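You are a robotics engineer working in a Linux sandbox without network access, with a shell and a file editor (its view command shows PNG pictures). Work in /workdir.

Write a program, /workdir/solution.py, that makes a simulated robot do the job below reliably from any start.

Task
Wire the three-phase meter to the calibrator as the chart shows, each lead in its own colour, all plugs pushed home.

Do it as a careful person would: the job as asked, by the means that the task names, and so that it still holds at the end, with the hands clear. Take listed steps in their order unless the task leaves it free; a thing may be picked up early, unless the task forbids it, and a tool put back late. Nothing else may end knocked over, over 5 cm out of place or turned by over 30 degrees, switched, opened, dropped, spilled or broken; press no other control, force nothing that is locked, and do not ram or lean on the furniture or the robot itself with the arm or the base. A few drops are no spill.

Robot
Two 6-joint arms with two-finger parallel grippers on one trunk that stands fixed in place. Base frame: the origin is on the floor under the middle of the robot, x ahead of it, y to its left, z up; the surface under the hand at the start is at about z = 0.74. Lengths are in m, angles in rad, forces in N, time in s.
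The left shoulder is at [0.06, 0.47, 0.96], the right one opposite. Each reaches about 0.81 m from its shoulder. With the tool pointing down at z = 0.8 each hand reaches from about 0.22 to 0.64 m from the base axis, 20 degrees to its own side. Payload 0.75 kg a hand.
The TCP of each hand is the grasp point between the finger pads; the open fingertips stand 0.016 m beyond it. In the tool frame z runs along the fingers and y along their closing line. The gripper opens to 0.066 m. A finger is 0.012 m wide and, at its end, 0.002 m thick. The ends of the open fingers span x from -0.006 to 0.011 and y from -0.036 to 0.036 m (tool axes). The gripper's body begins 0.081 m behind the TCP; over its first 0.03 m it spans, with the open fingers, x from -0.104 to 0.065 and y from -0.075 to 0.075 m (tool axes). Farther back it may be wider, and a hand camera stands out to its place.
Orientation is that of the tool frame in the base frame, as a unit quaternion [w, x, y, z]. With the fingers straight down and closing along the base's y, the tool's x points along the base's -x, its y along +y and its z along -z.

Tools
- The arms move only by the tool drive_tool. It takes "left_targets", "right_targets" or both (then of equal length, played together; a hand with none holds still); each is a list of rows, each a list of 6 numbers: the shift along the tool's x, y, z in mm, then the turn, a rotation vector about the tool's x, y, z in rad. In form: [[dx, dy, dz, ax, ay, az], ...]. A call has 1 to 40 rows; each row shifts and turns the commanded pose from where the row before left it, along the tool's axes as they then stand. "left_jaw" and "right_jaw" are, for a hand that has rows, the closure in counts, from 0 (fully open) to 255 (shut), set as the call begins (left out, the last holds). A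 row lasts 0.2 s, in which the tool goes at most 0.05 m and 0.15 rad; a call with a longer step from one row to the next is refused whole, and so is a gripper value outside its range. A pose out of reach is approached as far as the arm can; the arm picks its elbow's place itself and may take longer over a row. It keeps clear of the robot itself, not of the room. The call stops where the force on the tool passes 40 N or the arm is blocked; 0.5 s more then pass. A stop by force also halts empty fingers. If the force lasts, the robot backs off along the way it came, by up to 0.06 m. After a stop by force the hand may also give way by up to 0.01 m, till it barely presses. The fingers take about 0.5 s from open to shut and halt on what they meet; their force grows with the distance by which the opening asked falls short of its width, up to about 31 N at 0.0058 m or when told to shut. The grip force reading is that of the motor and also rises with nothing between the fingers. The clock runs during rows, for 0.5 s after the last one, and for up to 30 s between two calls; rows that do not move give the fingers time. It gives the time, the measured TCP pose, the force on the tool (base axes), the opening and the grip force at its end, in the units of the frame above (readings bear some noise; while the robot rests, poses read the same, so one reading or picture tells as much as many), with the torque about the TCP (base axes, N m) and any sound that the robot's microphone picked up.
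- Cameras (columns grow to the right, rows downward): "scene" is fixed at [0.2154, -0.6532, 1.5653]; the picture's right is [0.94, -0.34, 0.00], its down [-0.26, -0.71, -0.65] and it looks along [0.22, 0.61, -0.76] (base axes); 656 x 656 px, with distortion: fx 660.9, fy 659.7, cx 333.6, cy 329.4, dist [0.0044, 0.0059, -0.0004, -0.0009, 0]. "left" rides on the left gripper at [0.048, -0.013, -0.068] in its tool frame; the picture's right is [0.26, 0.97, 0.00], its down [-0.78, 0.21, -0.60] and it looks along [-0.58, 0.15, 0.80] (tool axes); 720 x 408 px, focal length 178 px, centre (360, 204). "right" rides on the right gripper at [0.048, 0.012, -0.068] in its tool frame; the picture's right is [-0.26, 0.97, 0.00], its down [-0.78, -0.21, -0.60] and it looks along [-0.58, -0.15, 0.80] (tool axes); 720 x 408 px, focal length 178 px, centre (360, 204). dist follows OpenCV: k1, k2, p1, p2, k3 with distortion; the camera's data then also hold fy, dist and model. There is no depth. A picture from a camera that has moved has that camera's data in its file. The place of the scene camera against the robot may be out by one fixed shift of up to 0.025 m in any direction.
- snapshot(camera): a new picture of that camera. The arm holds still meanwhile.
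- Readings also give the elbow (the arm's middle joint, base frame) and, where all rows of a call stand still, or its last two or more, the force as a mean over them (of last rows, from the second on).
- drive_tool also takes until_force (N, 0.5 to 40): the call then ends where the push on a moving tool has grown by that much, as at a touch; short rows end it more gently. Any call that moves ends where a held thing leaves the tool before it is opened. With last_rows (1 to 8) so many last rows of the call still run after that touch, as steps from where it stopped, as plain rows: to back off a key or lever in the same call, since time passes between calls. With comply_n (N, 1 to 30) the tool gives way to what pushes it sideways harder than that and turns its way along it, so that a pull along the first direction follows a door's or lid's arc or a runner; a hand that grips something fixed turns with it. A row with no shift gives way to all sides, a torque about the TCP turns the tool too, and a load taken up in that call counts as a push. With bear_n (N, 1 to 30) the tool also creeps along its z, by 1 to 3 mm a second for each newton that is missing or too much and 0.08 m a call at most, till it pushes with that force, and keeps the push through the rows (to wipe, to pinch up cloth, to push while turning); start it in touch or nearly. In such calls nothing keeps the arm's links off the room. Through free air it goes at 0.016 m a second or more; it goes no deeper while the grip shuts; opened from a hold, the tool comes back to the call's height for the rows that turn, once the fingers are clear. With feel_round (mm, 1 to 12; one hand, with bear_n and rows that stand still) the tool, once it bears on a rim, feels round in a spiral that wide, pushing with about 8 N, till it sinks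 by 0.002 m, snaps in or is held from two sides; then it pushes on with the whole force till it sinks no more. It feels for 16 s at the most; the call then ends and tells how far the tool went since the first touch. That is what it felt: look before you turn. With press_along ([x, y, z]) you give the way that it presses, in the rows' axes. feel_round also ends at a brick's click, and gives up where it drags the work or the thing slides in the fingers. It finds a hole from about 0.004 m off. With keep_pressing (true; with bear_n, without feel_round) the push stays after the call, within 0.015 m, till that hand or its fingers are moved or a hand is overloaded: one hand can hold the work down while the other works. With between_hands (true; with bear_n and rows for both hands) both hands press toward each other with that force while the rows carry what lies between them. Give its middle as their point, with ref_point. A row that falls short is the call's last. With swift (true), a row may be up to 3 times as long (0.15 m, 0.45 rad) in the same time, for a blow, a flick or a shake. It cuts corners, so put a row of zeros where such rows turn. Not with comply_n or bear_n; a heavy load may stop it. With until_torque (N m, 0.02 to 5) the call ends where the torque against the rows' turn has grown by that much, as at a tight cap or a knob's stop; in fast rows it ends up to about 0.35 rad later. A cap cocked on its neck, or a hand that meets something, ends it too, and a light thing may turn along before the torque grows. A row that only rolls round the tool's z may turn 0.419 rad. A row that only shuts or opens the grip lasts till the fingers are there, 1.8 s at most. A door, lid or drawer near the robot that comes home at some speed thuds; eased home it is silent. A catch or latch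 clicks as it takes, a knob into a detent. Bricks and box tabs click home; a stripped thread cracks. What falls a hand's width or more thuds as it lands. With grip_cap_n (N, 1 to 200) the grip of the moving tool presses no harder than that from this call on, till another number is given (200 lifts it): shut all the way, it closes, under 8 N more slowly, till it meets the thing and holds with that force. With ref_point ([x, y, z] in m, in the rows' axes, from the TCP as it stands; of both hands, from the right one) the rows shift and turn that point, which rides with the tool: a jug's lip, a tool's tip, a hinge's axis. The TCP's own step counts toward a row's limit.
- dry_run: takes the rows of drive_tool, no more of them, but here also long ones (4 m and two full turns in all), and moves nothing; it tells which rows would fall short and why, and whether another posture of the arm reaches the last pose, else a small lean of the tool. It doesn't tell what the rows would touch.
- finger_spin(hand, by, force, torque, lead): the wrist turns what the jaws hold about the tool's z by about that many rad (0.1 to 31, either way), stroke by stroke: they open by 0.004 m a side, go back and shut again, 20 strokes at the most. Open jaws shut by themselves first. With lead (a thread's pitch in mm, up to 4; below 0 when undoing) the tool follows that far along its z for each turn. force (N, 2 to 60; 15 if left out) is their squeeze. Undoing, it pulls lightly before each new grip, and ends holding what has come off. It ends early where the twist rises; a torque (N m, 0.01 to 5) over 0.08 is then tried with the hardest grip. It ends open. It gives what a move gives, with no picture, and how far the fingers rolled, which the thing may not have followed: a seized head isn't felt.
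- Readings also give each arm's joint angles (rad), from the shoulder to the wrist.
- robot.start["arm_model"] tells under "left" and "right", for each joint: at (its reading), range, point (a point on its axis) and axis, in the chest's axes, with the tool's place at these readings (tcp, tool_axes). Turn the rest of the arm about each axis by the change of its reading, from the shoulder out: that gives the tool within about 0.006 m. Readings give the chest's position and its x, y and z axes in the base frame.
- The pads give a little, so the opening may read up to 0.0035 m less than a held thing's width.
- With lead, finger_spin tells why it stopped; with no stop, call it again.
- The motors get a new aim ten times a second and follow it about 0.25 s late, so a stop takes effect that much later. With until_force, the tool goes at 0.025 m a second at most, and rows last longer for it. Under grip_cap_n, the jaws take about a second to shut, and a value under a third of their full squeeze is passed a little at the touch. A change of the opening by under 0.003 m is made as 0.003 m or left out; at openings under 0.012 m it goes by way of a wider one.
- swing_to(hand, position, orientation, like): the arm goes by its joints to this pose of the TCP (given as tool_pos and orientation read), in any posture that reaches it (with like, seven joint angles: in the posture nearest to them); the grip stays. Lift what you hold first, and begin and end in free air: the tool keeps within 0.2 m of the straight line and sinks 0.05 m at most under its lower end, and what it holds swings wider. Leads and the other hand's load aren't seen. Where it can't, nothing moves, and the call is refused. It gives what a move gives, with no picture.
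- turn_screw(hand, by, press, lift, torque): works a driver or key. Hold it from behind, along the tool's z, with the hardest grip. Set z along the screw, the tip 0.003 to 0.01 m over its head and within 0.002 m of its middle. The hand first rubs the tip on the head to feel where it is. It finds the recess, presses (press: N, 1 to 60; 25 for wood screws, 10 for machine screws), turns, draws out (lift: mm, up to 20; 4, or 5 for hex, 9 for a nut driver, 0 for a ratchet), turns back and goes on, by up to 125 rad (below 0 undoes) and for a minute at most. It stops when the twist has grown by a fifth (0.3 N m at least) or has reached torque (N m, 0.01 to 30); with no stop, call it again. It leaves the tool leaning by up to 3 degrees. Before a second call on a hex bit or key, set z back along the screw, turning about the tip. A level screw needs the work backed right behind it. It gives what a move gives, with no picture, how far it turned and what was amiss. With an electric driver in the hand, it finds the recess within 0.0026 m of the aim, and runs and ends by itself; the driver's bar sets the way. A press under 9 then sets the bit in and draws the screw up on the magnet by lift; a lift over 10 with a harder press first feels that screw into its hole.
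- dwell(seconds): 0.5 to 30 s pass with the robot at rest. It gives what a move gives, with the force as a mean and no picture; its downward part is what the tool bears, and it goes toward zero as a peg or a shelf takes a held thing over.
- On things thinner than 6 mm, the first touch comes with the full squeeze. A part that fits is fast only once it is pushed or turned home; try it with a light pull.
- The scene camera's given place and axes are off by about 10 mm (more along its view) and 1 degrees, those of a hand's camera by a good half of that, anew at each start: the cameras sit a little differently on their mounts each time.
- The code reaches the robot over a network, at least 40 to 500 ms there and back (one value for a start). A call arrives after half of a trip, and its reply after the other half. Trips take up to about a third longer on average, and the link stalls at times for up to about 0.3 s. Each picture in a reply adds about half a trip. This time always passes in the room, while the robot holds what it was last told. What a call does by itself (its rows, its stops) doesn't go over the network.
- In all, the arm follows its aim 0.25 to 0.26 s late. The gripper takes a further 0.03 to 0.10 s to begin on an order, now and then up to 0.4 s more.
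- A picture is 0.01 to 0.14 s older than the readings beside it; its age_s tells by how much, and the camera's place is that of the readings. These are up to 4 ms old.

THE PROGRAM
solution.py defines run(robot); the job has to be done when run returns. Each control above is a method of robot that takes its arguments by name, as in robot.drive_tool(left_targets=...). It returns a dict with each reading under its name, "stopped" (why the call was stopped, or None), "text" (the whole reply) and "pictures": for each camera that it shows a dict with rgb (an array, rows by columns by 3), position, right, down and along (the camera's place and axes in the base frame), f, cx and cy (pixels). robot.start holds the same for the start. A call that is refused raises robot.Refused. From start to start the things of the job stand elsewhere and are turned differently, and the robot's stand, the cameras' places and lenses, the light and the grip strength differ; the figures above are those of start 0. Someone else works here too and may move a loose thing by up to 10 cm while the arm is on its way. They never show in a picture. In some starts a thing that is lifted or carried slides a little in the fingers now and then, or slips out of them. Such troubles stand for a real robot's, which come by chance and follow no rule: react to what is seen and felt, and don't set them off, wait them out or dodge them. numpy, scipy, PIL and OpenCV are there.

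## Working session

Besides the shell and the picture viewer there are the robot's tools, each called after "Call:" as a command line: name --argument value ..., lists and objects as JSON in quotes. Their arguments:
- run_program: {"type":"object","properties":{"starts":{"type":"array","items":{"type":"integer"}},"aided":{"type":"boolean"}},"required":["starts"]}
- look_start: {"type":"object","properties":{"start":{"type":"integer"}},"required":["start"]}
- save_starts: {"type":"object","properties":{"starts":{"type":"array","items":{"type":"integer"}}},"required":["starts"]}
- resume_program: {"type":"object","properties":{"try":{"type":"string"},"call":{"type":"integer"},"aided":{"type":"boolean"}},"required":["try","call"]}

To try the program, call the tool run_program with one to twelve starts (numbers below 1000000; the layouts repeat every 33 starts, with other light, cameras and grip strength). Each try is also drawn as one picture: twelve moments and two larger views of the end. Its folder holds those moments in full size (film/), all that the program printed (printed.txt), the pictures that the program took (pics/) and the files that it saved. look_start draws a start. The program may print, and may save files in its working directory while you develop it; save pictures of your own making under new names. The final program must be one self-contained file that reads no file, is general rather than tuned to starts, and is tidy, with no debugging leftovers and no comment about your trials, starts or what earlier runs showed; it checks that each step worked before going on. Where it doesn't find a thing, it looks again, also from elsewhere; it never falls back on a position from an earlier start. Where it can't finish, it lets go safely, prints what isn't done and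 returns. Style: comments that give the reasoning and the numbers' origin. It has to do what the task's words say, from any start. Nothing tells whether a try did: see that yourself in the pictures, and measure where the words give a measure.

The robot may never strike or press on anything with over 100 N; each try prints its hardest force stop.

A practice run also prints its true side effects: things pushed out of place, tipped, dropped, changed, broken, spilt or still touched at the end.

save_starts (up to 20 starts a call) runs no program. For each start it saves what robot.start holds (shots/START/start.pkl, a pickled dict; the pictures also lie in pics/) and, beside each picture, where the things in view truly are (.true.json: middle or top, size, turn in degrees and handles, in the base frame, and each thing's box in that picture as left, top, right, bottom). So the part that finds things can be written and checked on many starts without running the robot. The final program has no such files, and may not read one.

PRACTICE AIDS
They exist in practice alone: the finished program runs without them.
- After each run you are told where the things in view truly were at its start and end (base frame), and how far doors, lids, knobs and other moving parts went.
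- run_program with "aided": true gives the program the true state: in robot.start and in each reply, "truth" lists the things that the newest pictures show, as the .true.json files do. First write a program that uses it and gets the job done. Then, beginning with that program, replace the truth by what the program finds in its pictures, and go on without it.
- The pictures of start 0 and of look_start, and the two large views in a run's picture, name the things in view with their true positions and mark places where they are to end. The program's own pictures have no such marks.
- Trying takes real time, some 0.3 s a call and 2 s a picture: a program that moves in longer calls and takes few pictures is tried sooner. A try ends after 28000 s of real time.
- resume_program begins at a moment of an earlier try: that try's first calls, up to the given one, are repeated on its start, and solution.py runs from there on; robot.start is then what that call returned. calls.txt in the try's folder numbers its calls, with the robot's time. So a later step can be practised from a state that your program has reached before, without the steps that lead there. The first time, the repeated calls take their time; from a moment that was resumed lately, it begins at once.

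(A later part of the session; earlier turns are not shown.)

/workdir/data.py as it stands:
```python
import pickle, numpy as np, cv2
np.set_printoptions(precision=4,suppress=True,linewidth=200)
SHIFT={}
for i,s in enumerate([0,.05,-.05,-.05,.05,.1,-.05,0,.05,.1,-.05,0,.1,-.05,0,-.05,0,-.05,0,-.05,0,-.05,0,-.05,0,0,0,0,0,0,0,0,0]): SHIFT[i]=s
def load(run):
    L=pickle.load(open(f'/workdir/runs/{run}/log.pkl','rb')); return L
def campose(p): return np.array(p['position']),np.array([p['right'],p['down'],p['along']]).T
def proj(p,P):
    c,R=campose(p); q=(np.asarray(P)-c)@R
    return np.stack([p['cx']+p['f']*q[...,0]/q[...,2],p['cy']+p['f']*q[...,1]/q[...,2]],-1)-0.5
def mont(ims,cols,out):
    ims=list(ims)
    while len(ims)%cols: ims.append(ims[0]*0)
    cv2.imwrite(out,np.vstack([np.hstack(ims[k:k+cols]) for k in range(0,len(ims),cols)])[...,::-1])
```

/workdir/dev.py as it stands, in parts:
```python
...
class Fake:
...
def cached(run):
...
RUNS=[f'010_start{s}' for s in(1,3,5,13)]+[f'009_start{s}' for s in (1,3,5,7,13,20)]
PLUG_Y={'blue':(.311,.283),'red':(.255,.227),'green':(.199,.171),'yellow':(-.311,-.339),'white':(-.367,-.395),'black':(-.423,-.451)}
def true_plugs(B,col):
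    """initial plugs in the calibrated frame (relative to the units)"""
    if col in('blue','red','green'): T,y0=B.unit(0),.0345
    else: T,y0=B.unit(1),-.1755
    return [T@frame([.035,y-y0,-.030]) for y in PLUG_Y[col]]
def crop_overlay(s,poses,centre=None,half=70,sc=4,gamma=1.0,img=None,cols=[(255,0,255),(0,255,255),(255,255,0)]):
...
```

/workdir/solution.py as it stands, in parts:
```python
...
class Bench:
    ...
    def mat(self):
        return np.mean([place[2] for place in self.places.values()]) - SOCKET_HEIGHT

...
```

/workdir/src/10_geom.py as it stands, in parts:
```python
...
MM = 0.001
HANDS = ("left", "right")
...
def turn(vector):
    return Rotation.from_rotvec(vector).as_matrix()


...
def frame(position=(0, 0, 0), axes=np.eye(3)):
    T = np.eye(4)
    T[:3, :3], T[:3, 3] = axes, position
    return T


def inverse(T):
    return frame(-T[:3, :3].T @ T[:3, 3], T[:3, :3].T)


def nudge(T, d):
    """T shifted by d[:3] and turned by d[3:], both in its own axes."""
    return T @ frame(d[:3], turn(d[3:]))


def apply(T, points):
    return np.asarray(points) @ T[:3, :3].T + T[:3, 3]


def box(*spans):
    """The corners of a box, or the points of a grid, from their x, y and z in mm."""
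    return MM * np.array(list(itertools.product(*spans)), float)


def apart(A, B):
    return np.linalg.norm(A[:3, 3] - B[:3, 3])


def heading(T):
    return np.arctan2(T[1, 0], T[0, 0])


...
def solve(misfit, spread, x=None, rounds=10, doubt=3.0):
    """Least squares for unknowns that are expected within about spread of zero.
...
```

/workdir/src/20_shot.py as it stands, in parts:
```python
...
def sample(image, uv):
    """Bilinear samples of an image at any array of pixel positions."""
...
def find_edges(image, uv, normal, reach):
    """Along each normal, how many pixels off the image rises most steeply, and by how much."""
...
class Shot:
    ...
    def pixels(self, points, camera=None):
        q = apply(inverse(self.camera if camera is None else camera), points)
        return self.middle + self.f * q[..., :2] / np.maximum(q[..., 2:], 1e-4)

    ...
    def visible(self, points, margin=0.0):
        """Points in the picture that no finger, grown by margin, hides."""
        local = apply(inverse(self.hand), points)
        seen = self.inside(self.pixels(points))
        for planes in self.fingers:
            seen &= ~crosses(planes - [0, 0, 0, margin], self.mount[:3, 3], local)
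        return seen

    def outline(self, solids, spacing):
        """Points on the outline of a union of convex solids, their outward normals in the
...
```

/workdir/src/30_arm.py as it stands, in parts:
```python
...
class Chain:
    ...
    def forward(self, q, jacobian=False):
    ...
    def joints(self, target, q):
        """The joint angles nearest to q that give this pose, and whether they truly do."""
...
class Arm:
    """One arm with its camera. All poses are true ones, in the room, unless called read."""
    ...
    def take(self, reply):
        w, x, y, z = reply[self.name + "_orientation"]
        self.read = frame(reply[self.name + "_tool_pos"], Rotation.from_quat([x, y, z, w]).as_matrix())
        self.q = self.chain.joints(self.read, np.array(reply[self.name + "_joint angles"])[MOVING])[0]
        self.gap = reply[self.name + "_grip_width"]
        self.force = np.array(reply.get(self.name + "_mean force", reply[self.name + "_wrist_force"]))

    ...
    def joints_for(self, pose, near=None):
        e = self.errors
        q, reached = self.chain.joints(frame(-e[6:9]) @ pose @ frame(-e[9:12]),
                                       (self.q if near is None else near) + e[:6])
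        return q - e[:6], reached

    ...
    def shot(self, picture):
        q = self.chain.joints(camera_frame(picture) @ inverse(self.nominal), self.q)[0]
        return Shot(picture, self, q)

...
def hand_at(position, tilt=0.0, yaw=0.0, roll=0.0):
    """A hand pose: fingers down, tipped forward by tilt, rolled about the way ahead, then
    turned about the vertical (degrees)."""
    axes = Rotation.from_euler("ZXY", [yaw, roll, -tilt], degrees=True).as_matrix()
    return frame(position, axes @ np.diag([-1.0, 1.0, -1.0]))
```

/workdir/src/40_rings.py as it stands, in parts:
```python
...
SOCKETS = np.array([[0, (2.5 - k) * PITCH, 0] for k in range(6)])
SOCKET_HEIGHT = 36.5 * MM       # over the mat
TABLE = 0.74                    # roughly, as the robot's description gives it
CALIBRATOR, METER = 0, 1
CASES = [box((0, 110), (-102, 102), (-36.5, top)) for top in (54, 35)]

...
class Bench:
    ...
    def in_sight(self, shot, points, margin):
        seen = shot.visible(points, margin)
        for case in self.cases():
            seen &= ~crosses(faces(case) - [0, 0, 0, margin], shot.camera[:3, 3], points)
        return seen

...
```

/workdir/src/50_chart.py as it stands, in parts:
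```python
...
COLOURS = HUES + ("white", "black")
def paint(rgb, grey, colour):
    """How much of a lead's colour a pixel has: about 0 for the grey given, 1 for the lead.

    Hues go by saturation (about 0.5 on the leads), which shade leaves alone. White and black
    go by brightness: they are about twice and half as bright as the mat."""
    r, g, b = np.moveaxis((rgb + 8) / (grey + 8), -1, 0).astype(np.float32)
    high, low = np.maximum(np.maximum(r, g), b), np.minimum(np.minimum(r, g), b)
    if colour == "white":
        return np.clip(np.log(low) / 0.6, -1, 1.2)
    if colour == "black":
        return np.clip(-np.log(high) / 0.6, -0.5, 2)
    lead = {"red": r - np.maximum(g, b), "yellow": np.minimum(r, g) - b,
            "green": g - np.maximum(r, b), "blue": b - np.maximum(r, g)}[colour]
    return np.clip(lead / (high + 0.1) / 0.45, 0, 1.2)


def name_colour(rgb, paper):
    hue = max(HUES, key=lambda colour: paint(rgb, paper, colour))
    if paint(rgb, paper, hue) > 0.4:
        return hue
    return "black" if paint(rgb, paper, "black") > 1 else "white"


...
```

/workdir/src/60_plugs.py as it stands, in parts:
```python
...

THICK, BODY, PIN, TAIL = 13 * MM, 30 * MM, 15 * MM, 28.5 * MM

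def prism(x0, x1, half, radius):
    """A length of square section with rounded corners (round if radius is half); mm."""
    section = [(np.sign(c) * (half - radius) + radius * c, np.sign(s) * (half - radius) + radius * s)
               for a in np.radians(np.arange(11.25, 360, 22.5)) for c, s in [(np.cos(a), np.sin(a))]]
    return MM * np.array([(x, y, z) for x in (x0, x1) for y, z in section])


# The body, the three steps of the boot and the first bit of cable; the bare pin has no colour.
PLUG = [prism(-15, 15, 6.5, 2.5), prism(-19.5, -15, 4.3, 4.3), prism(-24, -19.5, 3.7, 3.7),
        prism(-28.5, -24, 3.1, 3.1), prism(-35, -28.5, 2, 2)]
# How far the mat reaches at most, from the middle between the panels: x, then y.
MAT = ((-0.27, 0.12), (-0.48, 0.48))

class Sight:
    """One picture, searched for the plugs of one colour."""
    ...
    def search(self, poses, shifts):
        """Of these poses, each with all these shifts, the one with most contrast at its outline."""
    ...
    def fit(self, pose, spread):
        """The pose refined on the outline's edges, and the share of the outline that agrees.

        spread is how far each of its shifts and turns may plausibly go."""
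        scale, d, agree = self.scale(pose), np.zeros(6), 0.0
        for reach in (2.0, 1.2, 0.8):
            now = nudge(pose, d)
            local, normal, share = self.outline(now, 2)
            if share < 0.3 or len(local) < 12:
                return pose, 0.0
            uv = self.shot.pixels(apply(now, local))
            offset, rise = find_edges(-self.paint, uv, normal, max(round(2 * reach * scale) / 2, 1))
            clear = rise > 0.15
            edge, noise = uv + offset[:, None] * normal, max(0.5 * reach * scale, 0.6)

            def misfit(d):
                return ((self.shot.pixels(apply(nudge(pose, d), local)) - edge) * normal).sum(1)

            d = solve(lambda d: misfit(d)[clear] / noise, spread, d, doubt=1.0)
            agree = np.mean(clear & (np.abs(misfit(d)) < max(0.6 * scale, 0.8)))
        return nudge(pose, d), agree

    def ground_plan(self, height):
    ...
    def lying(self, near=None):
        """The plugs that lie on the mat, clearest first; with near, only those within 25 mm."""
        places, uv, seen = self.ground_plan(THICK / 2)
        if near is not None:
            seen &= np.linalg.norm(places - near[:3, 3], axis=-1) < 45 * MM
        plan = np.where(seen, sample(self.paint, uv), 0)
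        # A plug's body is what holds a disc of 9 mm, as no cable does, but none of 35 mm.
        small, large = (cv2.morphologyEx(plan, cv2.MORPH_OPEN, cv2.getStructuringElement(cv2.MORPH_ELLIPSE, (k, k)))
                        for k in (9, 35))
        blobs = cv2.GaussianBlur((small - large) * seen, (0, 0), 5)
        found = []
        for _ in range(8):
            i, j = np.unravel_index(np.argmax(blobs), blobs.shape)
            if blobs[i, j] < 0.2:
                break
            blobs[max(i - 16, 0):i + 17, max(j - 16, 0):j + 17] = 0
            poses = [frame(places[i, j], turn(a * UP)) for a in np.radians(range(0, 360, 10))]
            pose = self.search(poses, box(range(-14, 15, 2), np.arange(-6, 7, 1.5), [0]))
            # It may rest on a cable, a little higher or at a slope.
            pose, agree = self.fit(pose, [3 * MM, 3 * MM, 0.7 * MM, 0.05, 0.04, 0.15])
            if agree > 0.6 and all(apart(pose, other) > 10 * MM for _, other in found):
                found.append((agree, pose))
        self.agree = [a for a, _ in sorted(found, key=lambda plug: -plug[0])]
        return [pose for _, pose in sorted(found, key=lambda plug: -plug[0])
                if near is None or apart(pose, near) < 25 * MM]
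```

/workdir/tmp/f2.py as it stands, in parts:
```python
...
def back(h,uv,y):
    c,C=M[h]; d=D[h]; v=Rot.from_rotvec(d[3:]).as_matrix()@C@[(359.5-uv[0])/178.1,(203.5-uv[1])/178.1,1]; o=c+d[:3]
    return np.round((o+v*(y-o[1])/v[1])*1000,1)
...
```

View /workdir/tmp/a.png

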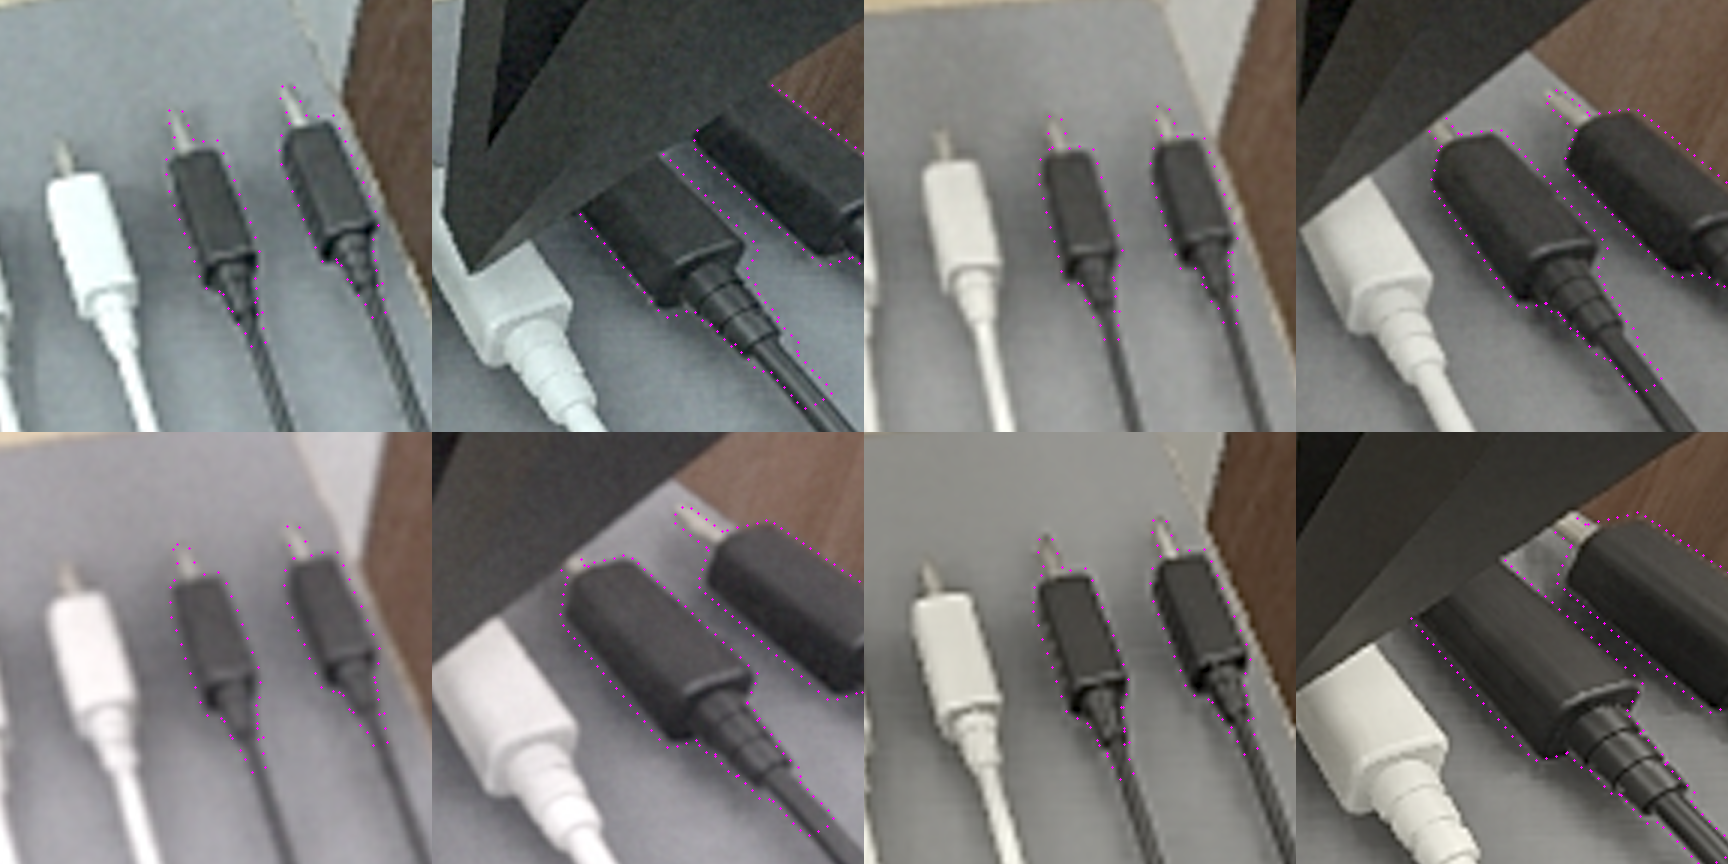

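```bash
cd /workdir && python - <<'E'
s=open('src/50_chart.py').read()
old=s[s.index('    lead = {"red"'):s.index('def name_colour')]
new='''    lead, usual = {"red": (r - g - np.abs(g - b) / 2, 0.6), "yellow": (np.minimum(r, g) - b, 0.6),
                   "green": (g - np.maximum(r, b), 0.45), "blue": (b - np.maximum(r, g), 0.4)}[colour]
    return np.clip(lead / (high + 0.1) / usual, 0, 1.3)


'''
s=s.replace(old,new).replace("Hues go by saturation (about 0.5 on the leads), which shade leaves alone. White and black\n    go by brightness: they are about twice and half as bright as the mat.","Hues go by saturation (0.4 to 0.6 on the leads), which shade leaves alone. White and black\n    go by brightness: they are about twice and half as bright as the mat.")
open('src/50_chart.py','w').write(s)
E
cat > tmp/c5.py <<'E'
import sys; sys.path.insert(0,'/workdir')
from dev import *
import dev
def model(p):
    h,r,L,b1,b2,b3,s1,s2,s3,c=p
    return [prism(-15,L-15,h,r),prism(-15-s1,-15,b1,b1),prism(-15-s2,-15-s1,b2,b2),prism(-15-s3,-15-s2,b3,b3),prism(-35,-15-s3,c,c)]
p0=np.array([6.5,2.5,30,4.3,3.7,3.1,4.5,9,13.5,2.])
items=[]
for run in RUNS:
    arms,shots,B=cached(run)
    for h in HANDS:
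        for c in PLUG_Y:
            if (PLUG_Y[c][0]>0)!=(h=='left'): continue
            for T in true_plugs(B,c):
                T=T@frame([-.0025,-.0007,0]); vs=[]
                for s in shots[h]:
                    if s.name not in('pre','pre2','top','leads0','leads1') or apart(T,s.camera)>.25: continue
                    if B.in_sight(s,apply(T,box((-28,15),(-7,7),[0])),MM).mean()<.7: continue
                    si=Sight(s,B,c); P=si.search([T],box(range(-4,5),range(-3,4),[0])); P,a=si.fit(P,[.003,.003,.002,.02,.02,.1])
                    if a>.7: vs.append((si,P))
                if len(vs)>=3: items.append(dict(run=run,h=h,c=c,T=T,vs=vs,d=np.zeros(4)))
print(len(items))
p=p0.copy(); bias=np.zeros(6)
for it in range(3):
    M=model(p); rowsA=[];rowsb=[]; 
    dM=[[ (b-a)/0.01 for a,b in zip(M,model(p+0.01*e))] for e in np.eye(10)]
    H=np.zeros((16,16)); g=np.zeros(16); back=[]; res=[]
    for I in items:
        Js=[];Jp=[];r=[]
        pose=lambda d:nudge(I['T'],np.r_[d[:3],0,0,d[3]])
        for si,P in I['vs']:
            s=si.shot
            if it>0: P=pose(I['d'])
            pts,n,src=s.outline([apply(P,q) for q in M],2); loc=apply(inverse(P),pts)
            k=(loc[:,0]>-.034)&s.visible(pts,MM); pts,n,src,loc=pts[k],n[k],src[k],loc[k]
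            uv=s.pixels(pts); off,rise=find_edges(-si.paint,uv,n,2); k=rise>.15
            edge=(uv+off[:,None]*n)[k]; n,src,loc=n[k],src[k],loc[k]
            A=np.array([M[a][i] for a,i,j in src]);Bq=np.array([M[a][j] for a,i,j in src]); t=(np.linalg.norm(loc-A,axis=1)/np.linalg.norm(Bq-A,axis=1).clip(1e-9))[:,None]
            f=lambda d,loc:((s.pixels(apply(pose(d),loc))-edge)*n).sum(1)
            r0=f(I['d'],loc)+bias[COLOURS.index(I['c'])]
            Jp.append(np.array([(f(I['d']+1e-5*e,loc)-f(I['d'],loc))/1e-5 for e in np.eye(4)]).T)
            J=[(f(I['d'],loc+.01*(np.array([D[a][i] for a,i,j in src])*(1-t)+t*np.array([D[a][j] for a,i,j in src])))-f(I['d'],loc))/.01 for D in dM]
            Js.append(np.c_[np.array(J).T,np.tile(np.eye(6)[COLOURS.index(I['c'])],(len(r0),1))]); r.append(r0)
        Js,Jp,r=np.vstack(Js),np.vstack(Jp),np.concatenate(r); w=1/(1+(r/(3 if it==0 else .7))**2); res.append(r)
        K=np.linalg.inv(Jp.T*w@Jp); C=Js.T*w@Jp
        H+=Js.T*w@Js-C@K@C.T; g+=Js.T*w@r-C@K@(Jp.T*w@r); back.append((K,C,Jp.T*w@r))
    x=-np.linalg.solve(H+1e-3*np.eye(16),g); p+=x[:10]; bias+=x[10:]
    for I,(K,C,b) in zip(items,back): I['d']=I['d']-K@(b+C.T@x)
    print(np.median(np.abs(np.concatenate(res))).round(3),p.round(2),bias.round(2))
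for run in RUNS:
    for h in HANDS:
        D=np.array([I['d'] for I in items if I['run']==run and I['h']==h])
        if len(D): print(run,h[0],len(D),(D.mean(0)*1e3).round(1),(D.std(0)*1e3).round(1))
E
OMP_NUM_THREADS=1 python tmp/c5.py
```

```text
103
0.768 [ 6.31  2.88 28.89  4.09  3.62  2.93  4.64  9.04 12.7   1.85] [ 0.49  1.    0.39  0.68  0.34 -0.18]
0.307 [ 6.3   2.95 28.8   4.03  3.59  2.98  4.72  9.09 12.43  1.83] [ 0.55  1.1   0.44  0.75  0.41 -0.16]
0.288 [ 6.29  2.98 28.77  4.    3.57  3.03  4.78  9.15 12.28  1.83] [ 0.57  1.14  0.46  0.78  0.43 -0.15]
010_start1 l 3 [-0.5  0.7  0.3  1.2] [0.5 0.1 0.9 1.8]
010_start1 r 3 [ 1.2  1.2 -0.3  2.4] [0.2 0.3 0.5 7.3]
010_start3 l 3 [ 0.6  0.4  0.3 -5.1] [0.2 0.2 0.3 3.7]
010_start3 r 2 [ 0.7  0.2 -0.1  2.2] [0.1 0.  0.1 1.5]
010_start5 l 6 [0.3 0.3 1.  0.6] [0.2 0.1 0.5 5.8]
010_start5 r 6 [0.1 0.4 0.6 1.4] [0.5 0.2 0.8 5.1]
010_start13 l 3 [ 0.9 -0.1  0.3 -1. ] [0.6 0.  1.1 2.2]
010_start13 r 5 [ 0.2 -0.6 -0.3  3. ] [0.3 0.2 0.4 4. ]
009_start1 l 6 [-0.9 -0.1  1.2  2.4] [0.1 0.4 0.2 2.2]
009_start1 r 6 [-0.6 -0.3  1.  -2.3] [0.3 0.2 0.3 6.4]
009_start3 l 6 [-0.1  0.3  1.   1.8] [0.  0.1 0.1 4.7]
009_start3 r 6 [ 0.3  0.4 -0.2  2.2] [0.2 0.2 0.3 3.5]
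009_start5 l 6 [ 1.   0.3  0.8 -1.9] [0.1 0.2 0.1 4.6]
009_start5 r 6 [ 1.2  0.3 -0.1  4. ] [0.2 0.2 0.3 6. ]
009_start7 l 6 [ 0.3 -0.2  0.8  0.5] [0.1 0.  0.1 2.4]
009_start7 r 6 [-0.7 -1.2  0.7 -0.6] [0.2 0.2 0.2 4.8]
009_start13 l 6 [-0.4 -0.   0.2  1.5] [0.1 0.1 0.2 3.9]
009_start13 r 6 [ 0.4  0.4  0.  -1.2] [0.1 0.1 0.1 4.6]
009_start20 l 6 [0.3 0.3 1.1 1.1] [0.3 0.1 0.3 1.5]
009_start20 r 6 [-0.4 -0.2  0.6 -1.1] [0.1 0.1 0.1 4.5]
```

```bash
cd /workdir && python - <<'E'
s=open('src/60_plugs.py').read()
s=s.replace("THICK, BODY, PIN, TAIL = 13 * MM, 30 * MM, 15 * MM, 28.5 * MM","THICK, FRONT, TIP, TAIL = 13 * MM, 14.5 * MM, 30 * MM, -27 * MM")
old=s[s.index("PLUG = [prism"):s.index("# How far the mat")]
new='''PLUG = [prism(-14.4, 14.4, 6.35, 3), prism(-19.1, -14.4, 4, 4), prism(-23.5, -19.1, 3.6, 3.6),
        prism(-26.8, -23.5, 3, 3), prism(-35, -26.8, 1.9, 1.9)]
# By how many pixels a plug's colour bleeds over its edge.
BLEED = {"red": 0.5, "yellow": 1.0, "green": 0.5, "blue": 0.7, "white": 0.4, "black": -0.1}
'''
s=s.replace(old,new)
s=s.replace("edge, noise = uv + offset[:, None] * normal, max(0.5 * reach * scale, 0.6)","edge = uv + (offset[:, None] - BLEED[self.colour]) * normal\n            noise = max(0.5 * reach * scale, 0.6)")
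s=s.replace("""            offset, rise = find_edges(-self.paint, uv, normal, max(round(2 * reach * scale) / 2, 1))""","""            offset, rise = find_edges(-self.paint, uv, normal, max(round(2 * reach * scale) / 2, 1.5))""")
s=s.replace('''        return nudge(pose, d), agree
''','''        pose = nudge(pose, d)
        core = apply(pose, box(range(-24, 13, 2), (-1.5, 0, 1.5), [0]))
        core = core[self.shot.visible(core, 0.5 * MM)]
        filled = len(core) > 8 and np.percentile(sample(self.paint, self.shot.pixels(core)), 25) > 0.4
        return pose, agree * filled
''')
s=s.replace("MAT = ((-0.27, 0.12), (-0.48, 0.48))","MAT = ((-0.255, 0.18), (-0.42, 0.42))").replace("# How far the mat reaches at most, from the middle between the panels: x, then y.","# How far the table's top reaches, from the middle between the panels: x, then y.")
s=s.replace('''        small, large = (cv2.morphologyEx(plan, cv2.MORPH_OPEN, cv2.getStructuringElement(cv2.MORPH_ELLIPSE, (k, k)))
                        for k in (9, 35))
        blobs = cv2.GaussianBlur((small - large) * seen, (0, 0), 5)
''','''        small, large = (cv2.morphologyEx(plan, cv2.MORPH_OPEN, cv2.getStructuringElement(cv2.MORPH_ELLIPSE, (k, k)))
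                        for k in (9, 35))
        blobs = cv2.GaussianBlur((small - large) * seen * (small > 0.4), (0, 0), 5)
''').replace('''        if near is not None:
            seen &= np.linalg.norm(places - near[:3, 3], axis=-1) < 45 * MM
        plan = np.where(seen, sample(self.paint, uv), 0)
''','''        plan = sample(self.paint, uv)
        if near is not None:
            seen &= np.linalg.norm(places - near[:3, 3], axis=-1) < 45 * MM
''').replace("if blobs[i, j] < 0.2:","if blobs[i, j] < 0.15:").replace("for _ in range(8):","for _ in range(10):")
open('src/60_plugs.py','w').write(s)
s=open('src/40_rings.py').read()
s=s.replace("SOCKET_HEIGHT = 36.5 * MM ","SOCKET_HEIGHT = 36 * MM   ").replace("(-36.5, top)","(-36, top)")
open('src/40_rings.py','w').write(s)
s=open('dev.py').read()
s=s.replace("T@frame([.035,y-y0,-.030])","T@frame([.0321,y-y0-.0006,-.0295])")
open('dev.py','w').write(s)
E
cat > tmp/c3.py <<'E'
import sys; sys.path.insert(0,'/workdir')
from dev import *
st={c:[] for c in COLOURS}
for run in sys.argv[1:]:
    arms,shots,B=cached(run)
    for h in HANDS:
        for k,s in enumerate(shots[h]):
            if s.name not in('pre','pre2','top','leads0','leads1'): continue
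            t=time.time(); out=[]
            for c in COLOURS:
                try: S_=Sight(s,B,c)
                except Trouble as e: out.append(str(e)); break
                f=S_.lying(); tr=true_plugs(B,c); hit=set()
                for P,a in zip(f,S_.agree):
                    e=[inverse(T)@P for T in tr]; i=int(np.argmin([np.linalg.norm(x[:3,3]) for x in e])); e=e[i]
                    if np.linalg.norm(e[:3,3])<.008 and abs(heading(e))<.3: hit.add(i); st[c].append([*(e[:3,3]*1e3),np.degrees(heading(e)),a])
                    else: out.append('FALSE-%s(%.3f,%.3f,%.0f|%.2f)'%(c,P[0,3],P[1,3],np.degrees(heading(P)),a))
                for i,T in enumerate(tr):
                    if i not in hit and B.in_sight(s,apply(T,box((-28,15),(-7,7),[0])),MM).all() and apart(T,s.camera)<.3: out.append('MISS-%s%d(%.2f)'%(c,i,apart(T,s.camera)))
            if out: print(run[1:],h[0],k,s.name,' '.join(out),'%.1fs'%(time.time()-t))
for c in st: a=np.array(st[c]); print(c,len(a),a.mean(0).round(2),a.std(0).round(2),a[:,4].min().round(2))
E
export OMP_NUM_THREADS=1; (python tmp/c3.py 010_start1 010_start3 009_start1 009_start7 009_start20 > tmp/o1.txt 2>&1 & python tmp/c3.py 010_start5 010_start13 009_start3 009_start5 009_start13 > tmp/o2.txt 2>&1; wait); cat tmp/o1.txt tmp/o2.txt
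```

```text
10_start1 l 16 pre FALSE-black(0.551,0.289,179|0.60) 3.2s
10_start3 l 11 top FALSE-black(0.550,0.136,-11|0.67) 2.3s
09_start1 l 17 pre2 FALSE-black(0.623,0.200,-78|0.65) 3.2s
09_start1 r 20 pre FALSE-white(0.621,-0.428,-21|0.68) 2.4s
09_start1 r 21 pre2 FALSE-white(0.622,-0.428,-21|0.77) 2.5s
09_start7 l 16 pre FALSE-black(0.711,0.357,13|0.62) 3.7s
09_start7 r 19 pre2 FALSE-white(0.493,-0.432,-9|0.90) 2.5s
red 53 [-0.09  0.09  0.1   0.19  0.98] [0.63 0.35 0.32 0.5  0.02] 0.92
yellow 51 [-0.57 -0.07  0.04  0.6   0.94] [0.8  0.82 0.5  0.84 0.06] 0.67
green 53 [ 0.08 -0.17 -0.06 -0.25  0.97] [0.56 0.47 0.33 0.55 0.03] 0.83
blue 52 [-0.25  0.12  0.33  0.75  0.98] [0.73 0.48 0.56 0.52 0.02] 0.9
white 51 [-0.3  -0.32 -0.16 -0.16  0.98] [0.58 0.68 0.42 0.23 0.02] 0.93
black 52 [-0.3  -0.66 -0.23 -0.18  0.96] [0.59 0.86 0.39 0.65 0.05] 0.79
10_start5 r 13 top MISS-white1(0.25) 2.4s
10_start5 r 16 pre FALSE-black(0.560,-0.223,179|0.61) 2.3s
10_start13 l 11 top FALSE-black(0.542,0.142,-8|0.69) FALSE-black(0.526,0.167,175|0.65) 2.2s
10_start13 l 13 top FALSE-black(0.529,0.276,-172|0.65) 2.7s
10_start13 r 16 pre FALSE-black(0.559,-0.372,-179|0.65) MISS-black1(0.14) 2.5s
09_start3 l 10 leads0 FALSE-black(0.557,0.274,-1|0.68) 3.0s
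09_start3 l 14 pre FALSE-black(0.637,0.080,137|0.81) 3.0s
09_start3 l 15 pre2 FALSE-black(0.634,0.083,138|0.62) 3.1s
09_start3 r 19 leads1 FALSE-white(0.674,-0.526,-20|0.71) FALSE-white(0.684,-0.530,-25|0.61) 2.7s
09_start3 r 23 pre2 FALSE-white(0.656,-0.328,-145|0.62) 2.4s
09_start5 l 20 pre FALSE-red(0.568,0.355,-179|0.64) FALSE-black(0.637,0.233,135|0.78) 3.5s
09_start5 r 15 leads1 FALSE-black(0.642,-0.175,-163|0.73) 2.7s
09_start5 r 18 pre FALSE-black(0.569,-0.350,179|0.71) 2.8s
09_start5 r 19 pre2 FALSE-black(0.571,-0.350,-179|0.71) 2.8s
09_start13 r 21 pre2 MISS-black1(0.14) 2.6s
red 53 [ 0.12  0.12 -0.06  0.12  0.97] [0.76 0.29 0.26 0.4  0.02] 0.91
yellow 52 [ 0.02  0.11 -0.04  0.78  0.95] [0.89 0.69 0.58 0.65 0.04] 0.85
green 53 [ 0.11 -0.16 -0.14 -0.16  0.96] [0.94 0.33 0.25 0.74 0.04] 0.82
blue 52 [0.11 0.3  0.05 0.66 0.98] [0.79 0.66 0.43 0.54 0.02] 0.93
white 51 [ 0.26  0.13 -0.29 -0.07  0.98] [0.47 0.32 0.42 0.26 0.02] 0.92
black 48 [ 0.29  0.08 -0.48 -0.32  0.97] [0.63 0.31 0.49 0.56 0.04] 0.82
```

```bash
cd /workdir
ls runs/006_start0 runs/007_start0; sed -n 1,200p runs/008_start0/solution.py | head -80; tail -30 runs/008_start0/printed.txt | cut -c1-220
```

```text
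runs/006_start0:
calls.txt
cmd.pkl
film
film.png
log.pkl
pics
printed.txt
solution.py

runs/007_start0:
calls.txt
cmd.pkl
film
film.png
log.pkl
pics
printed.txt
solution.py
import numpy as np, time, pickle, cv2
from scipy.spatial.transform import Rotation as Rot
np.set_printoptions(precision=4,suppress=True,linewidth=200)
DOWN=np.diag([-1.,1.,-1.])
def pose(r,h):
    q=r[h+'_orientation']
    return np.array(r[h+'_tool_pos']),Rot.from_quat([q[1],q[2],q[3],q[0]]).as_matrix()
def ori(tilt=0,yaw=0,roll=0):
    return (Rot.from_euler('z',yaw,degrees=True)*Rot.from_euler('x',roll,degrees=True)*Rot.from_euler('y',-tilt,degrees=True)).as_matrix()@DOWN
def rows(p0,R0,p1,R1,step=0.03,turn=0.1,n=None):
    rv=Rot.from_matrix(R0.T@R1).as_rotvec()
    if n is None: n=max(1,int(np.ceil(max(np.linalg.norm(p1-p0)/step,np.linalg.norm(rv)/turn))))
    out=[];R=R0
    for k in range(n):
        out.append([float(v) for v in np.r_[R.T@(p1-p0)/n*1000,rv/n]])
        R=R@Rot.from_rotvec(rv/n).as_matrix()
    return out
class Bot:
    def __init__(s,robot):
        s.r=robot; s.last=robot.start; s.cmd={h:pose(robot.start,h) for h in('left','right')}; s.log=[]
    def go(s,h,p,R=None,step=0.03,turn=0.1,hold=0,**kw):
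        p0,R0=s.cmd[h]; p=np.array(p,float); R=R0 if R is None else R
        rw=rows(p0,R0,p,R,step,turn)+[[0.]*6]*hold
        t=time.time()
        r=s.r.drive_tool(**{h+'_targets':rw},**kw)
        s.cmd[h]=(p,R); s.last=r
        pm,Rm=pose(r,h)
        print('go',h,p,'err mm',(pm-p)*1000,'deg',np.degrees(Rot.from_matrix(Rm@R.T).as_rotvec()),'F',r[h+'_wrist_force'],'w',r[h+'_grip_width'],r['stopped'],'t',r['time_s'],list(r.get('pictures',{})),round(time.time()-t,2))
        return r
    def snap(s,c,name=None):
        t=time.time()
        r=s.r.snapshot(camera=c)
        s.log.append((name,c,r))
        pass
        return r
    def save(s):
        pickle.dump([(n,c,{k:({cc:dict(pp) for cc,pp in v.items()} if k=='pictures' else v) for k,v in r.items()}) for n,c,r in s.log],open('log.pkl','wb'))
def settle(b,h,p,R,n=4,tol=0.0006,**kw):
    p=np.array(p,float)
    for k in range(n):
        pm,Rm=pose(b.last,h)
        e=p-pm; er=Rot.from_matrix(R@Rm.T).as_rotvec()
        print('   settle err',e*1000,np.degrees(er))
        if np.linalg.norm(e)<tol: break
        pc,Rc=b.cmd[h]
        b.go(h,pc+e,Rot.from_rotvec(er).as_matrix()@Rc,**kw)
def truth(r,name):
    for t in r.get('truth',[]):
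        if name in t['name']: print('   T',t)
class Arm:
    def __init__(s,m):
        k=[0,1,3,4,5,6]
        s.at=np.array(m['at'])[k]; s.pt=np.array(m['point'])[k]+[0,0,0.96]
        s.ax=np.array(m['axis'])[k]; s.ax/=np.linalg.norm(s.ax,axis=1)[:,None]
        s.tcp=np.array(m['tcp'])+[0,0,0.96]; s.R=Rot.from_matrix(np.array(m['tool_axes']).T).as_matrix()
    def fk(s,q):
        R=np.eye(3);t=np.zeros(3);A=[];P=[]
        for i in range(6):
            A.append(R@s.ax[i]);P.append(R@s.pt[i]+t)
            Q=Rot.from_rotvec(s.ax[i]*(q[i]-s.at[i])).as_matrix()
            t=t+R@(s.pt[i]-Q@s.pt[i]);R=R@Q
        p=R@s.tcp+t;A=np.array(A);P=np.array(P)
        return p,R@s.R,np.vstack([np.cross(A,p-P).T,A.T])
    def ik(s,p,R,q):
        q=np.array(q,float)
        for _ in range(30):
            p0,R0,J=s.fk(q)
            e=np.r_[p-p0,Rot.from_matrix(R@R0.T).as_rotvec()]
            if np.abs(e).max()<1e-7:break
            d=np.linalg.solve(J.T@J+1e-6*np.eye(6),J.T@e); q+=d/max(1,np.abs(d).max()/0.3)
        return q
def joints(r,h): return np.array(r[h+'_joint angles'])[[0,1,3,4,5,6]]
def tr(r,name='yellow plug'):
    print('   T',[(t['centre'],t['yaw'],t['tilt']) for t in r.get('truth',[]) if name in t['name']][-1:])
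def extra(r):
    x=[l for l in r['text'].split('\n') if not l.startswith(('left','right','chest','time'))]
    if x: print(x)
def run(robot):
    b=Bot(robot); b.cmd=pickle.load(open('/workdir/runs/006_start0/cmd.pkl','rb'))
    h='right'
go right [ 0.5017 -0.1967  0.7976] err mm [-1.6  2.9 -2.3] deg [0.191  0.7208 0.2618] F [-1.6, 0.6, 5.0] w 0.0119 None t 54.8 [] 3.41
   T [([0.507, -0.19, 0.784], -91.0, 90)]
go right [ 0.4967 -0.1967  0.7976] err mm [ 2.6  2.7 -2.4] deg [0.5267 0.1354 0.3241] F [4.9, 2.4, 0.9] w 0.0119 None t 55.9 [] 3.06
   T [([0.507, -0.191, 0.784], -90.0, 91)]
go right [ 0.4917 -0.1967  0.7976] err mm [ 0.7  2.4 -2.7] deg [0.5267 0.1354 0.3241] F [1.4, 1.0, 1.0] w 0.0119 None t 57.0 [] 2.89
   T [([0.5, -0.191, 0.784], -90.0, 91)]
go right [ 0.5157 -0.1967  0.7976] err mm [-14.4   3.6  -1.9] deg [-0.1024  1.8703 -0.029 ] F [-15.4, -7.8, 5.9] w 0.0119 None t 58.7 [] 4.91
   T [([0.508, -0.19, 0.784], -91.0, 89)]
go right [ 0.5017 -0.1967  0.7976] err mm [-0.7  3.2 -3.1] deg [0.191  0.7208 0.2618] F [0.3, 1.9, 2.7] w 0.0119 None t 60.1 [] 3.04
   T [([0.508, -0.19, 0.783], -91.0, 91)]
go right [ 0.4967 -0.1967  0.7976] err mm [ 2.7  2.5 -3.1] deg [0.3944 0.2493 0.4164] F [5.1, 4.4, -1.4] w 0.0119 None t 61.2 [] 2.72
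   T [([0.507, -0.19, 0.783], -90.0, 92)]
go right [ 0.4917 -0.1967  0.7976] err mm [ 0.4  2.6 -2.9] deg [0.3034 0.6074 0.2822] F [2.2, 1.8, -0.5] w 0.0119 None t 62.3 [] 2.74
   T [([0.499, -0.19, 0.783], -91.0, 91)]
go right [ 0.5247 -0.1967  0.7976] err mm [-22.    4.4  -3.6] deg [-0.8139  2.9285  0.0726] F [-25.6, -13.3, 12.1] w 0.0119 None t 64.5 [] 5.79
   T [([0.509, -0.19, 0.783], -91.0, 92)]
go right [ 0.5017 -0.1967  0.7976] err mm [ 0.4  2.9 -3.8] deg [0.456  0.6058 0.0766] F [4.8, 3.4, -0.9] w 0.0119 None t 66.2 [] 4.81
   T [([0.509, -0.19, 0.783], -91.0, 93)]
go right [ 0.4967 -0.1967  0.7976] err mm [ 5.1  2.5 -3.7] deg [0.5267 0.1354 0.3241] F [9.7, 5.7, -2.7] w 0.0119 None t 67.3 [] 2.82
   T [([0.509, -0.19, 0.783], -90.0, 92)]
go right [ 0.4917 -0.1967  0.7976] err mm [ 1.4  2.5 -3.6] deg [0.3028 0.4945 0.2828] F [2.6, 2.4, -0.7] w 0.0119 None t 68.4 [] 3.24
   T [([0.5, -0.191, 0.783], -90.0, 92)]
go right [ 0.4877 -0.1967  0.7976] err mm [ 0.   0.1 -6.6] deg [-0.0137  0.9471  0.1079] F [2.4, 2.4, -0.9] w 0.0119 None t 69.3 [] 2.03
   T [([0.495, -0.193, 0.78], -90.0, 91)]
go right [ 0.4837 -0.1967  0.7976] err mm [ 0.3 -0.3 -6.6] deg [ 0.0062  0.9465 -0.0049] F [2.9, 1.9, -1.8] w 0.0119 None t 70.3 [] 2.37
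   T [([0.491, -0.193, 0.78], -90.0, 91)]
go right [ 0.4797 -0.1967  0.7976] err mm [ 0.2 -0.2 -6.1] deg [-0.1066  0.9469 -0.0249] F [3.1, 2.2, -1.3] w 0.0119 None t 71.2 [] 1.63
   T [([0.486, -0.193, 0.78], -90.0, 91)]
go right [ 0.4757 -0.1967  0.7976] err mm [-0.4 -1.1 -5.1] deg [-0.107   0.8339 -0.0243] F [3.2, 1.9, -2.4] w 0.0119 None t 72.1 [] 1.82
   T [([0.482, -0.194, 0.781], -90.0, 91)]
```

```bash
cd /workdir && cat > tmp/k2.py <<'E'
import sys; sys.path.insert(0,'/workdir')
from dev import *
st=pickle.load(open('shots/0/start.pkl','rb')); a=Arm(Fake(st),'right'); ch=a.chain
def state(x,e,r,F):
    cmd=hand_at((x,-.1967,.7976),20); me=frame(cmd[:3,3]+np.array(e)*MM,turn(np.radians(r))@cmd[:3,:3])
    qa=ch.joints(cmd,a.q)[0]; q=ch.joints(me,qa)[0]; T,J=ch.forward(q,True); return qa-q,-J[:3].T@np.array(F),J
d0,t0,J=state(.5017,[-0.7,3.2,-3.1],[0.191,0.7208,0.2618],[0.3,1.9,2.7])
for args in((.5157,[-14.4,3.6,-1.9],[-0.1024,1.8703,-0.029],[-15.4,-7.8,5.9]),(.5247,[-22,4.4,-3.6],[-0.8139,2.9285,0.0726],[-25.6,-13.3,12.1]),(.4967,[5.1,2.5,-3.7],[0.5267,0.1354,0.3241],[9.7,5.7,-2.7])):
    d,t,_=state(*args); print(d-d0,t-t0,(t-t0)/(d-d0))
print(J[0]*25)
L=load('008_start0'); print(len(L),[ (n,list(r.keys())) for n,c,r in L][:1])
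m=pickle.load(open('runs/010_start1/moves.pkl','rb')); print(type(m),len(m),m[0] if isinstance(m,list) else '')
E
python tmp/k2.py | cut -c1-600
```

```text
[-0.0152  0.0239 -0.0362 -0.0058 -0.0107 -0.0156] [-0.0686 -1.3611 -5.8452 -0.4974 -3.319  -0.0009] [  4.5116 -56.9078 161.6781  85.782  310.841    0.0605]
[-0.025   0.0274 -0.0456 -0.0084 -0.0284 -0.0187] [-0.4685 -0.0557 -8.2246 -0.7627 -5.2753 -0.0015] [ 18.7061  -2.0309 180.5019  91.0912 185.6852   0.08  ]
[ 0.0083 -0.0079  0.0098  0.0024  0.0115  0.0055] [ 0.9124 -1.17    2.0766  0.3556  1.4803  0.0004] [110.2668 148.9135 212.0356 150.3762 128.7183   0.0703]
[-6.9119 -3.334  -7.4673 -2.2064 -3.0834 -0.0003]
16 [('0.001', ['stopped', 'text', 'taken', 'truth', 'pictures'])]
<class 'list'> 160 ('right', 'park', array([ 0.33, -0.33,  1.02]), array([[-0.9848,  0.    ,  0.1736],
       [ 0.    ,  1.    ,  0.    ],
       [-0.1736,  0.    , -0.9848]]), {'stopped': None, 'text': "time_s: 1.9\nleft_tool_pos: [0.3134, 0.1651, 1.0359]\nleft_orientation: [-0.006, 0.002, 1.0, 0.009]\nleft_wrist_force: [1.3, -0.3, 0.7]\nleft_wrist_torque: [0.01, 0.02, -0.02]\nleft_grip_width: 0.066\nleft_gripper_force: 0.0\nleft_joint angles: [0.878, 0.14, 0.0, 1.475, -0.002, 1.548, 0.874]\nleft_elbow: [0.124, 0.3921, 1.249]\nright_tool_pos: [0.3316, -0.3288, 1.0215]\nright_orientation: [0.084, 0.003, 0.996, 0.003]\nright_wrist_force: [1.5, 1.6, 0.4]\nright_wrist_torque: [0.05, 0.01, -0.05]\nright_grip_width: 0.066\nright_gripp
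```

```bash
cd /workdir && cat > tmp/k3.py <<'E'
import sys; sys.path.insert(0,'/workdir')
from dev import *
D=[];Tq=[]
for run in RUNS[:4]:
    st=load(run)[0][2]; m=pickle.load(open(f'runs/{run}/moves.pkl','rb'))
    for h in HANDS:
        a=Arm(Fake(st),h); d=[];t=[]
        for e in m:
            if e[0]!=h or e[4]['stopped']: continue
            a.take(e[4]); qa,ok=a.chain.joints(frame(e[2],e[3]),a.q)
            if not ok or np.abs(qa-a.q).max()>.08: continue
            J=a.chain.forward(a.q,True)[1]; d.append(qa-a.q); t.append(-J.T@np.r_[a.force,e[4][h+'_wrist_torque']])
        d,t=np.array(d),np.array(t); print(run,h[0],len(d),[ '%.0f(%.2f)'%(np.polyfit(d[:,j],t[:,j],1)[0],np.corrcoef(d[:,j],t[:,j])[0,1]) for j in range(6)],t.mean(0).round(2),(d.mean(0)*1e3).round(1))
E
python tmp/k3.py | cut -c1-600
```

```text
010_start1 l 80 ['28(0.30)', '-5(-0.19)', '67(0.71)', '-4(-0.28)', '-14(-0.12)', '2(0.48)'] [-0.01 -0.19  0.05 -0.01  0.06  0.  ] [  0.1 -11.3   5.5  -5.   -5.8   3.6]
010_start1 r 80 ['23(0.38)', '-3(-0.11)', '56(0.73)', '-1(-0.13)', '-31(-0.31)', '2(0.38)'] [ 0.01 -0.16 -0.02 -0.02 -0.   -0.  ] [-0.9 -5.9  0.6 -8.5 -1.8  2.8]
010_start3 l 80 ['14(0.22)', '-4(-0.17)', '60(0.70)', '-1(-0.05)', '-31(-0.28)', '2(0.51)'] [ 0.02 -0.21  0.06 -0.    0.09 -0.  ] [ 0.1 -8.5  4.6 -8.7 -4.7  4.6]
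010_start3 r 80 ['27(0.35)', '-3(-0.11)', '62(0.69)', '-2(-0.14)', '-11(-0.11)', '1(0.39)'] [ 0.03 -0.19 -0.04 -0.02  0.   -0.01] [ -0.4 -10.2   5.1  -0.2  -5.9   1.7]
010_start5 l 80 ['21(0.37)', '-2(-0.08)', '62(0.80)', '-1(-0.12)', '-40(-0.39)', '1(0.27)'] [-0.02 -0.15  0.08 -0.01  0.08 -0.  ] [  1.8 -12.6   4.7   8.2  -6.5   0.3]
010_start5 r 80 ['18(0.23)', '-3(-0.09)', '71(0.79)', '-1(-0.13)', '-32(-0.28)', '1(0.35)'] [ 0.03 -0.21  0.01 -0.    0.04  0.  ] [  1.1  -6.   -1.2 -11.3  -0.7   5. ]
010_start13 l 80 ['10(0.17)', '-6(-0.22)', '65(0.72)', '-3(-0.27)', '-13(-0.13)', '2(0.55)'] [-0.01 -0.15  0.08 -0.01  0.08  0.  ] [ 1.3 -8.9  3.1 -7.8 -2.7  5.1]
010_start13 r 80 ['22(0.36)', '-6(-0.24)', '52(0.69)', '-1(-0.07)', '-21(-0.24)', '1(0.35)'] [ 0.   -0.17 -0.01 -0.01  0.02 -0.  ] [-0.6 -9.1  3.1 -5.2 -4.5  2.9]
```

```bash
cd /workdir && cat > tmp/r.py <<'E'
import sys; sys.path.insert(0,'/workdir')
from dev import *
st=pickle.load(open('shots/0/start.pkl','rb')); a=Arm(Fake(st),'right'); ch=a.chain
def ease(T):
    q,ok=a.joints_for(T)
    if not ok: return None
    J=ch.forward(q,True)[1]; return q,np.linalg.svd(J*np.array([1,1,1,.25,.25,.25])[:,None])[1][-1]
print('panel: TCP x=.503 z=.793')
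for tilt in(20,30,40):
  for roll in(0,10,20):
    print(tilt,roll,' '.join('%5.0f:%s'%(y*1e3,'  -      ' if e is None else '%.2f/%.3f'%(e[0][2],e[1])) for y in np.arange(-.08,.061,.02) for e in [ease(hand_at((.503,y,.793),tilt,0,roll))]))
print('mat x=.35')
for yaw in(-60,-30,0,30,60):
  for tilt,roll in((20,0),(20,10),(30,10)):
    print(yaw,tilt,roll,' '.join('%5.0f:%s'%(y*1e3,'  -      ' if e is None else '%.2f/%.3f'%(e[0][2],e[1])) for y in np.arange(0.0,.17,.03) for e in [ease(hand_at((.35,y,.763),tilt,yaw,roll))]))
print('sides',[(y,ease(hand_at((.553,y,.763),t,0,r))[0].round(2).tolist(),ease(hand_at((.553,y,.763),t,0,r))[1].round(3)) for y,t,r in((-.121,20,12),(-.3,20,0),(-.5,20,0),(-.5,30,0))])
t=time.time(); [a.joints_for(hand_at((.35,.05,.763),20,30,0)) for _ in range(20)]; print((time.time()-t)/20)
t=time.time(); [a.joints_for(hand_at((.35,.35,.763),20,30,0)) for _ in range(20)]; print((time.time()-t)/20)
E
python tmp/r.py
```

```text
panel: TCP x=.503 z=.793
20 0   -80:1.13/0.077   -60:1.02/0.069   -40:0.88/0.060   -20:0.71/0.047     0:0.44/0.023    20:  -          40:  -          60:  -      
20 10   -80:1.29/0.083   -60:1.19/0.081   -40:1.09/0.075   -20:0.97/0.067     0:0.83/0.056    20:0.63/0.041    40:  -          60:  -      
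20 20   -80:1.42/0.064   -60:1.34/0.069   -40:1.25/0.075   -20:1.15/0.080     0:1.04/0.074    20:0.91/0.065    40:0.76/0.052    60:0.52/0.032
30 0   -80:1.28/0.076   -60:1.18/0.075   -40:1.06/0.070   -20:0.93/0.062     0:0.76/0.051    20:0.52/0.030    40:  -          60:  -      
30 10   -80:1.41/0.062   -60:1.32/0.066   -40:1.23/0.069   -20:1.12/0.070     0:1.00/0.066    20:0.85/0.057    40:0.66/0.043    60:  -      
30 20   -80:1.53/0.038   -60:1.45/0.043   -40:1.37/0.049   -20:1.27/0.054     0:1.17/0.060    20:1.06/0.063    40:0.92/0.061    60:0.75/0.051
40 0   -80:1.39/0.066   -60:1.29/0.069   -40:1.19/0.069   -20:1.07/0.067     0:0.93/0.061    20:0.75/0.050    40:  -          60:  -      
40 10   -80:1.50/0.049   -60:1.42/0.053   -40:1.33/0.057   -20:1.22/0.060     0:1.11/0.062    20:0.98/0.060    40:0.82/0.053    60:0.60/0.037
40 20   -80:1.60/0.030   -60:1.53/0.034   -40:1.44/0.038   -20:1.35/0.042     0:1.25/0.046    20:1.14/0.051    40:1.02/0.053    60:0.86/0.052
mat x=.35
-60 20 0     0:0.69/0.045    30:  -          60:  -          90:  -         120:  -         150:  -      
-60 20 10     0:0.97/0.067    30:0.67/0.044    60:  -          90:  -         120:  -         150:  -      
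-60 30 10     0:0.75/0.050    30:  -          60:  -          90:  -         120:  -         150:  -      
-30 20 0     0:1.03/0.070    30:0.76/0.051    60:  -          90:  -         120:  -         150:  -      
-30 20 10     0:1.26/0.083    30:1.06/0.072    60:0.81/0.055    90:  -         120:  -         150:  -      
-30 30 10     0:1.21/0.080    30:1.00/0.068    60:0.71/0.047    90:  -         120:  -         150:  -      
0 20 0     0:1.28/0.084    30:1.08/0.074    60:0.84/0.057    90:  -         120:  -         150:  -      
0 20 10     0:1.45/0.076    30:1.29/0.080    60:1.10/0.074    90:0.87/0.059   120:  -         150:  -      
0 30 10     0:1.51/0.066    30:1.35/0.071    60:1.17/0.072    90:0.95/0.063   120:0.63/0.040   150:  -      
30 20 0     0:1.43/0.080    30:1.27/0.082    60:1.08/0.074    90:0.84/0.058   120:  -         150:  -      
30 20 10     0:1.53/0.066    30:1.38/0.075    60:1.21/0.083    90:1.02/0.071   120:0.75/0.051   150:  -      
30 30 10     0:1.66/0.033    30:1.52/0.042    60:1.37/0.052    90:1.20/0.062   120:0.99/0.065   150:0.70/0.047
60 20 0     0:1.49/0.075    30:1.34/0.085    60:1.17/0.082    90:0.96/0.067   120:0.66/0.044   150:  -      
60 20 10     0:1.47/0.073    30:1.33/0.078    60:1.17/0.078    90:0.96/0.067   120:0.69/0.045   150:  -      
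60 30 10     0:1.64/0.038    30:1.51/0.045    60:1.37/0.053    90:1.20/0.062   120:1.01/0.067   150:0.74/0.051
sides [(-0.121, [0.63, 0.89, 1.24, -0.07, 0.62, 0.72], np.float64(0.081)), (-0.3, [0.38, 0.69, 1.63, -0.26, 0.52, 0.59], np.float64(0.067)), (-0.5, [-0.07, 0.61, 1.78, 0.06, 0.4, -0.12], np.float64(0.054)), (-0.5, [-0.08, 0.59, 1.92, 0.32, 0.12, -0.38], np.float64(0.016))]
0.0009413361549377441
0.006009876728057861
```

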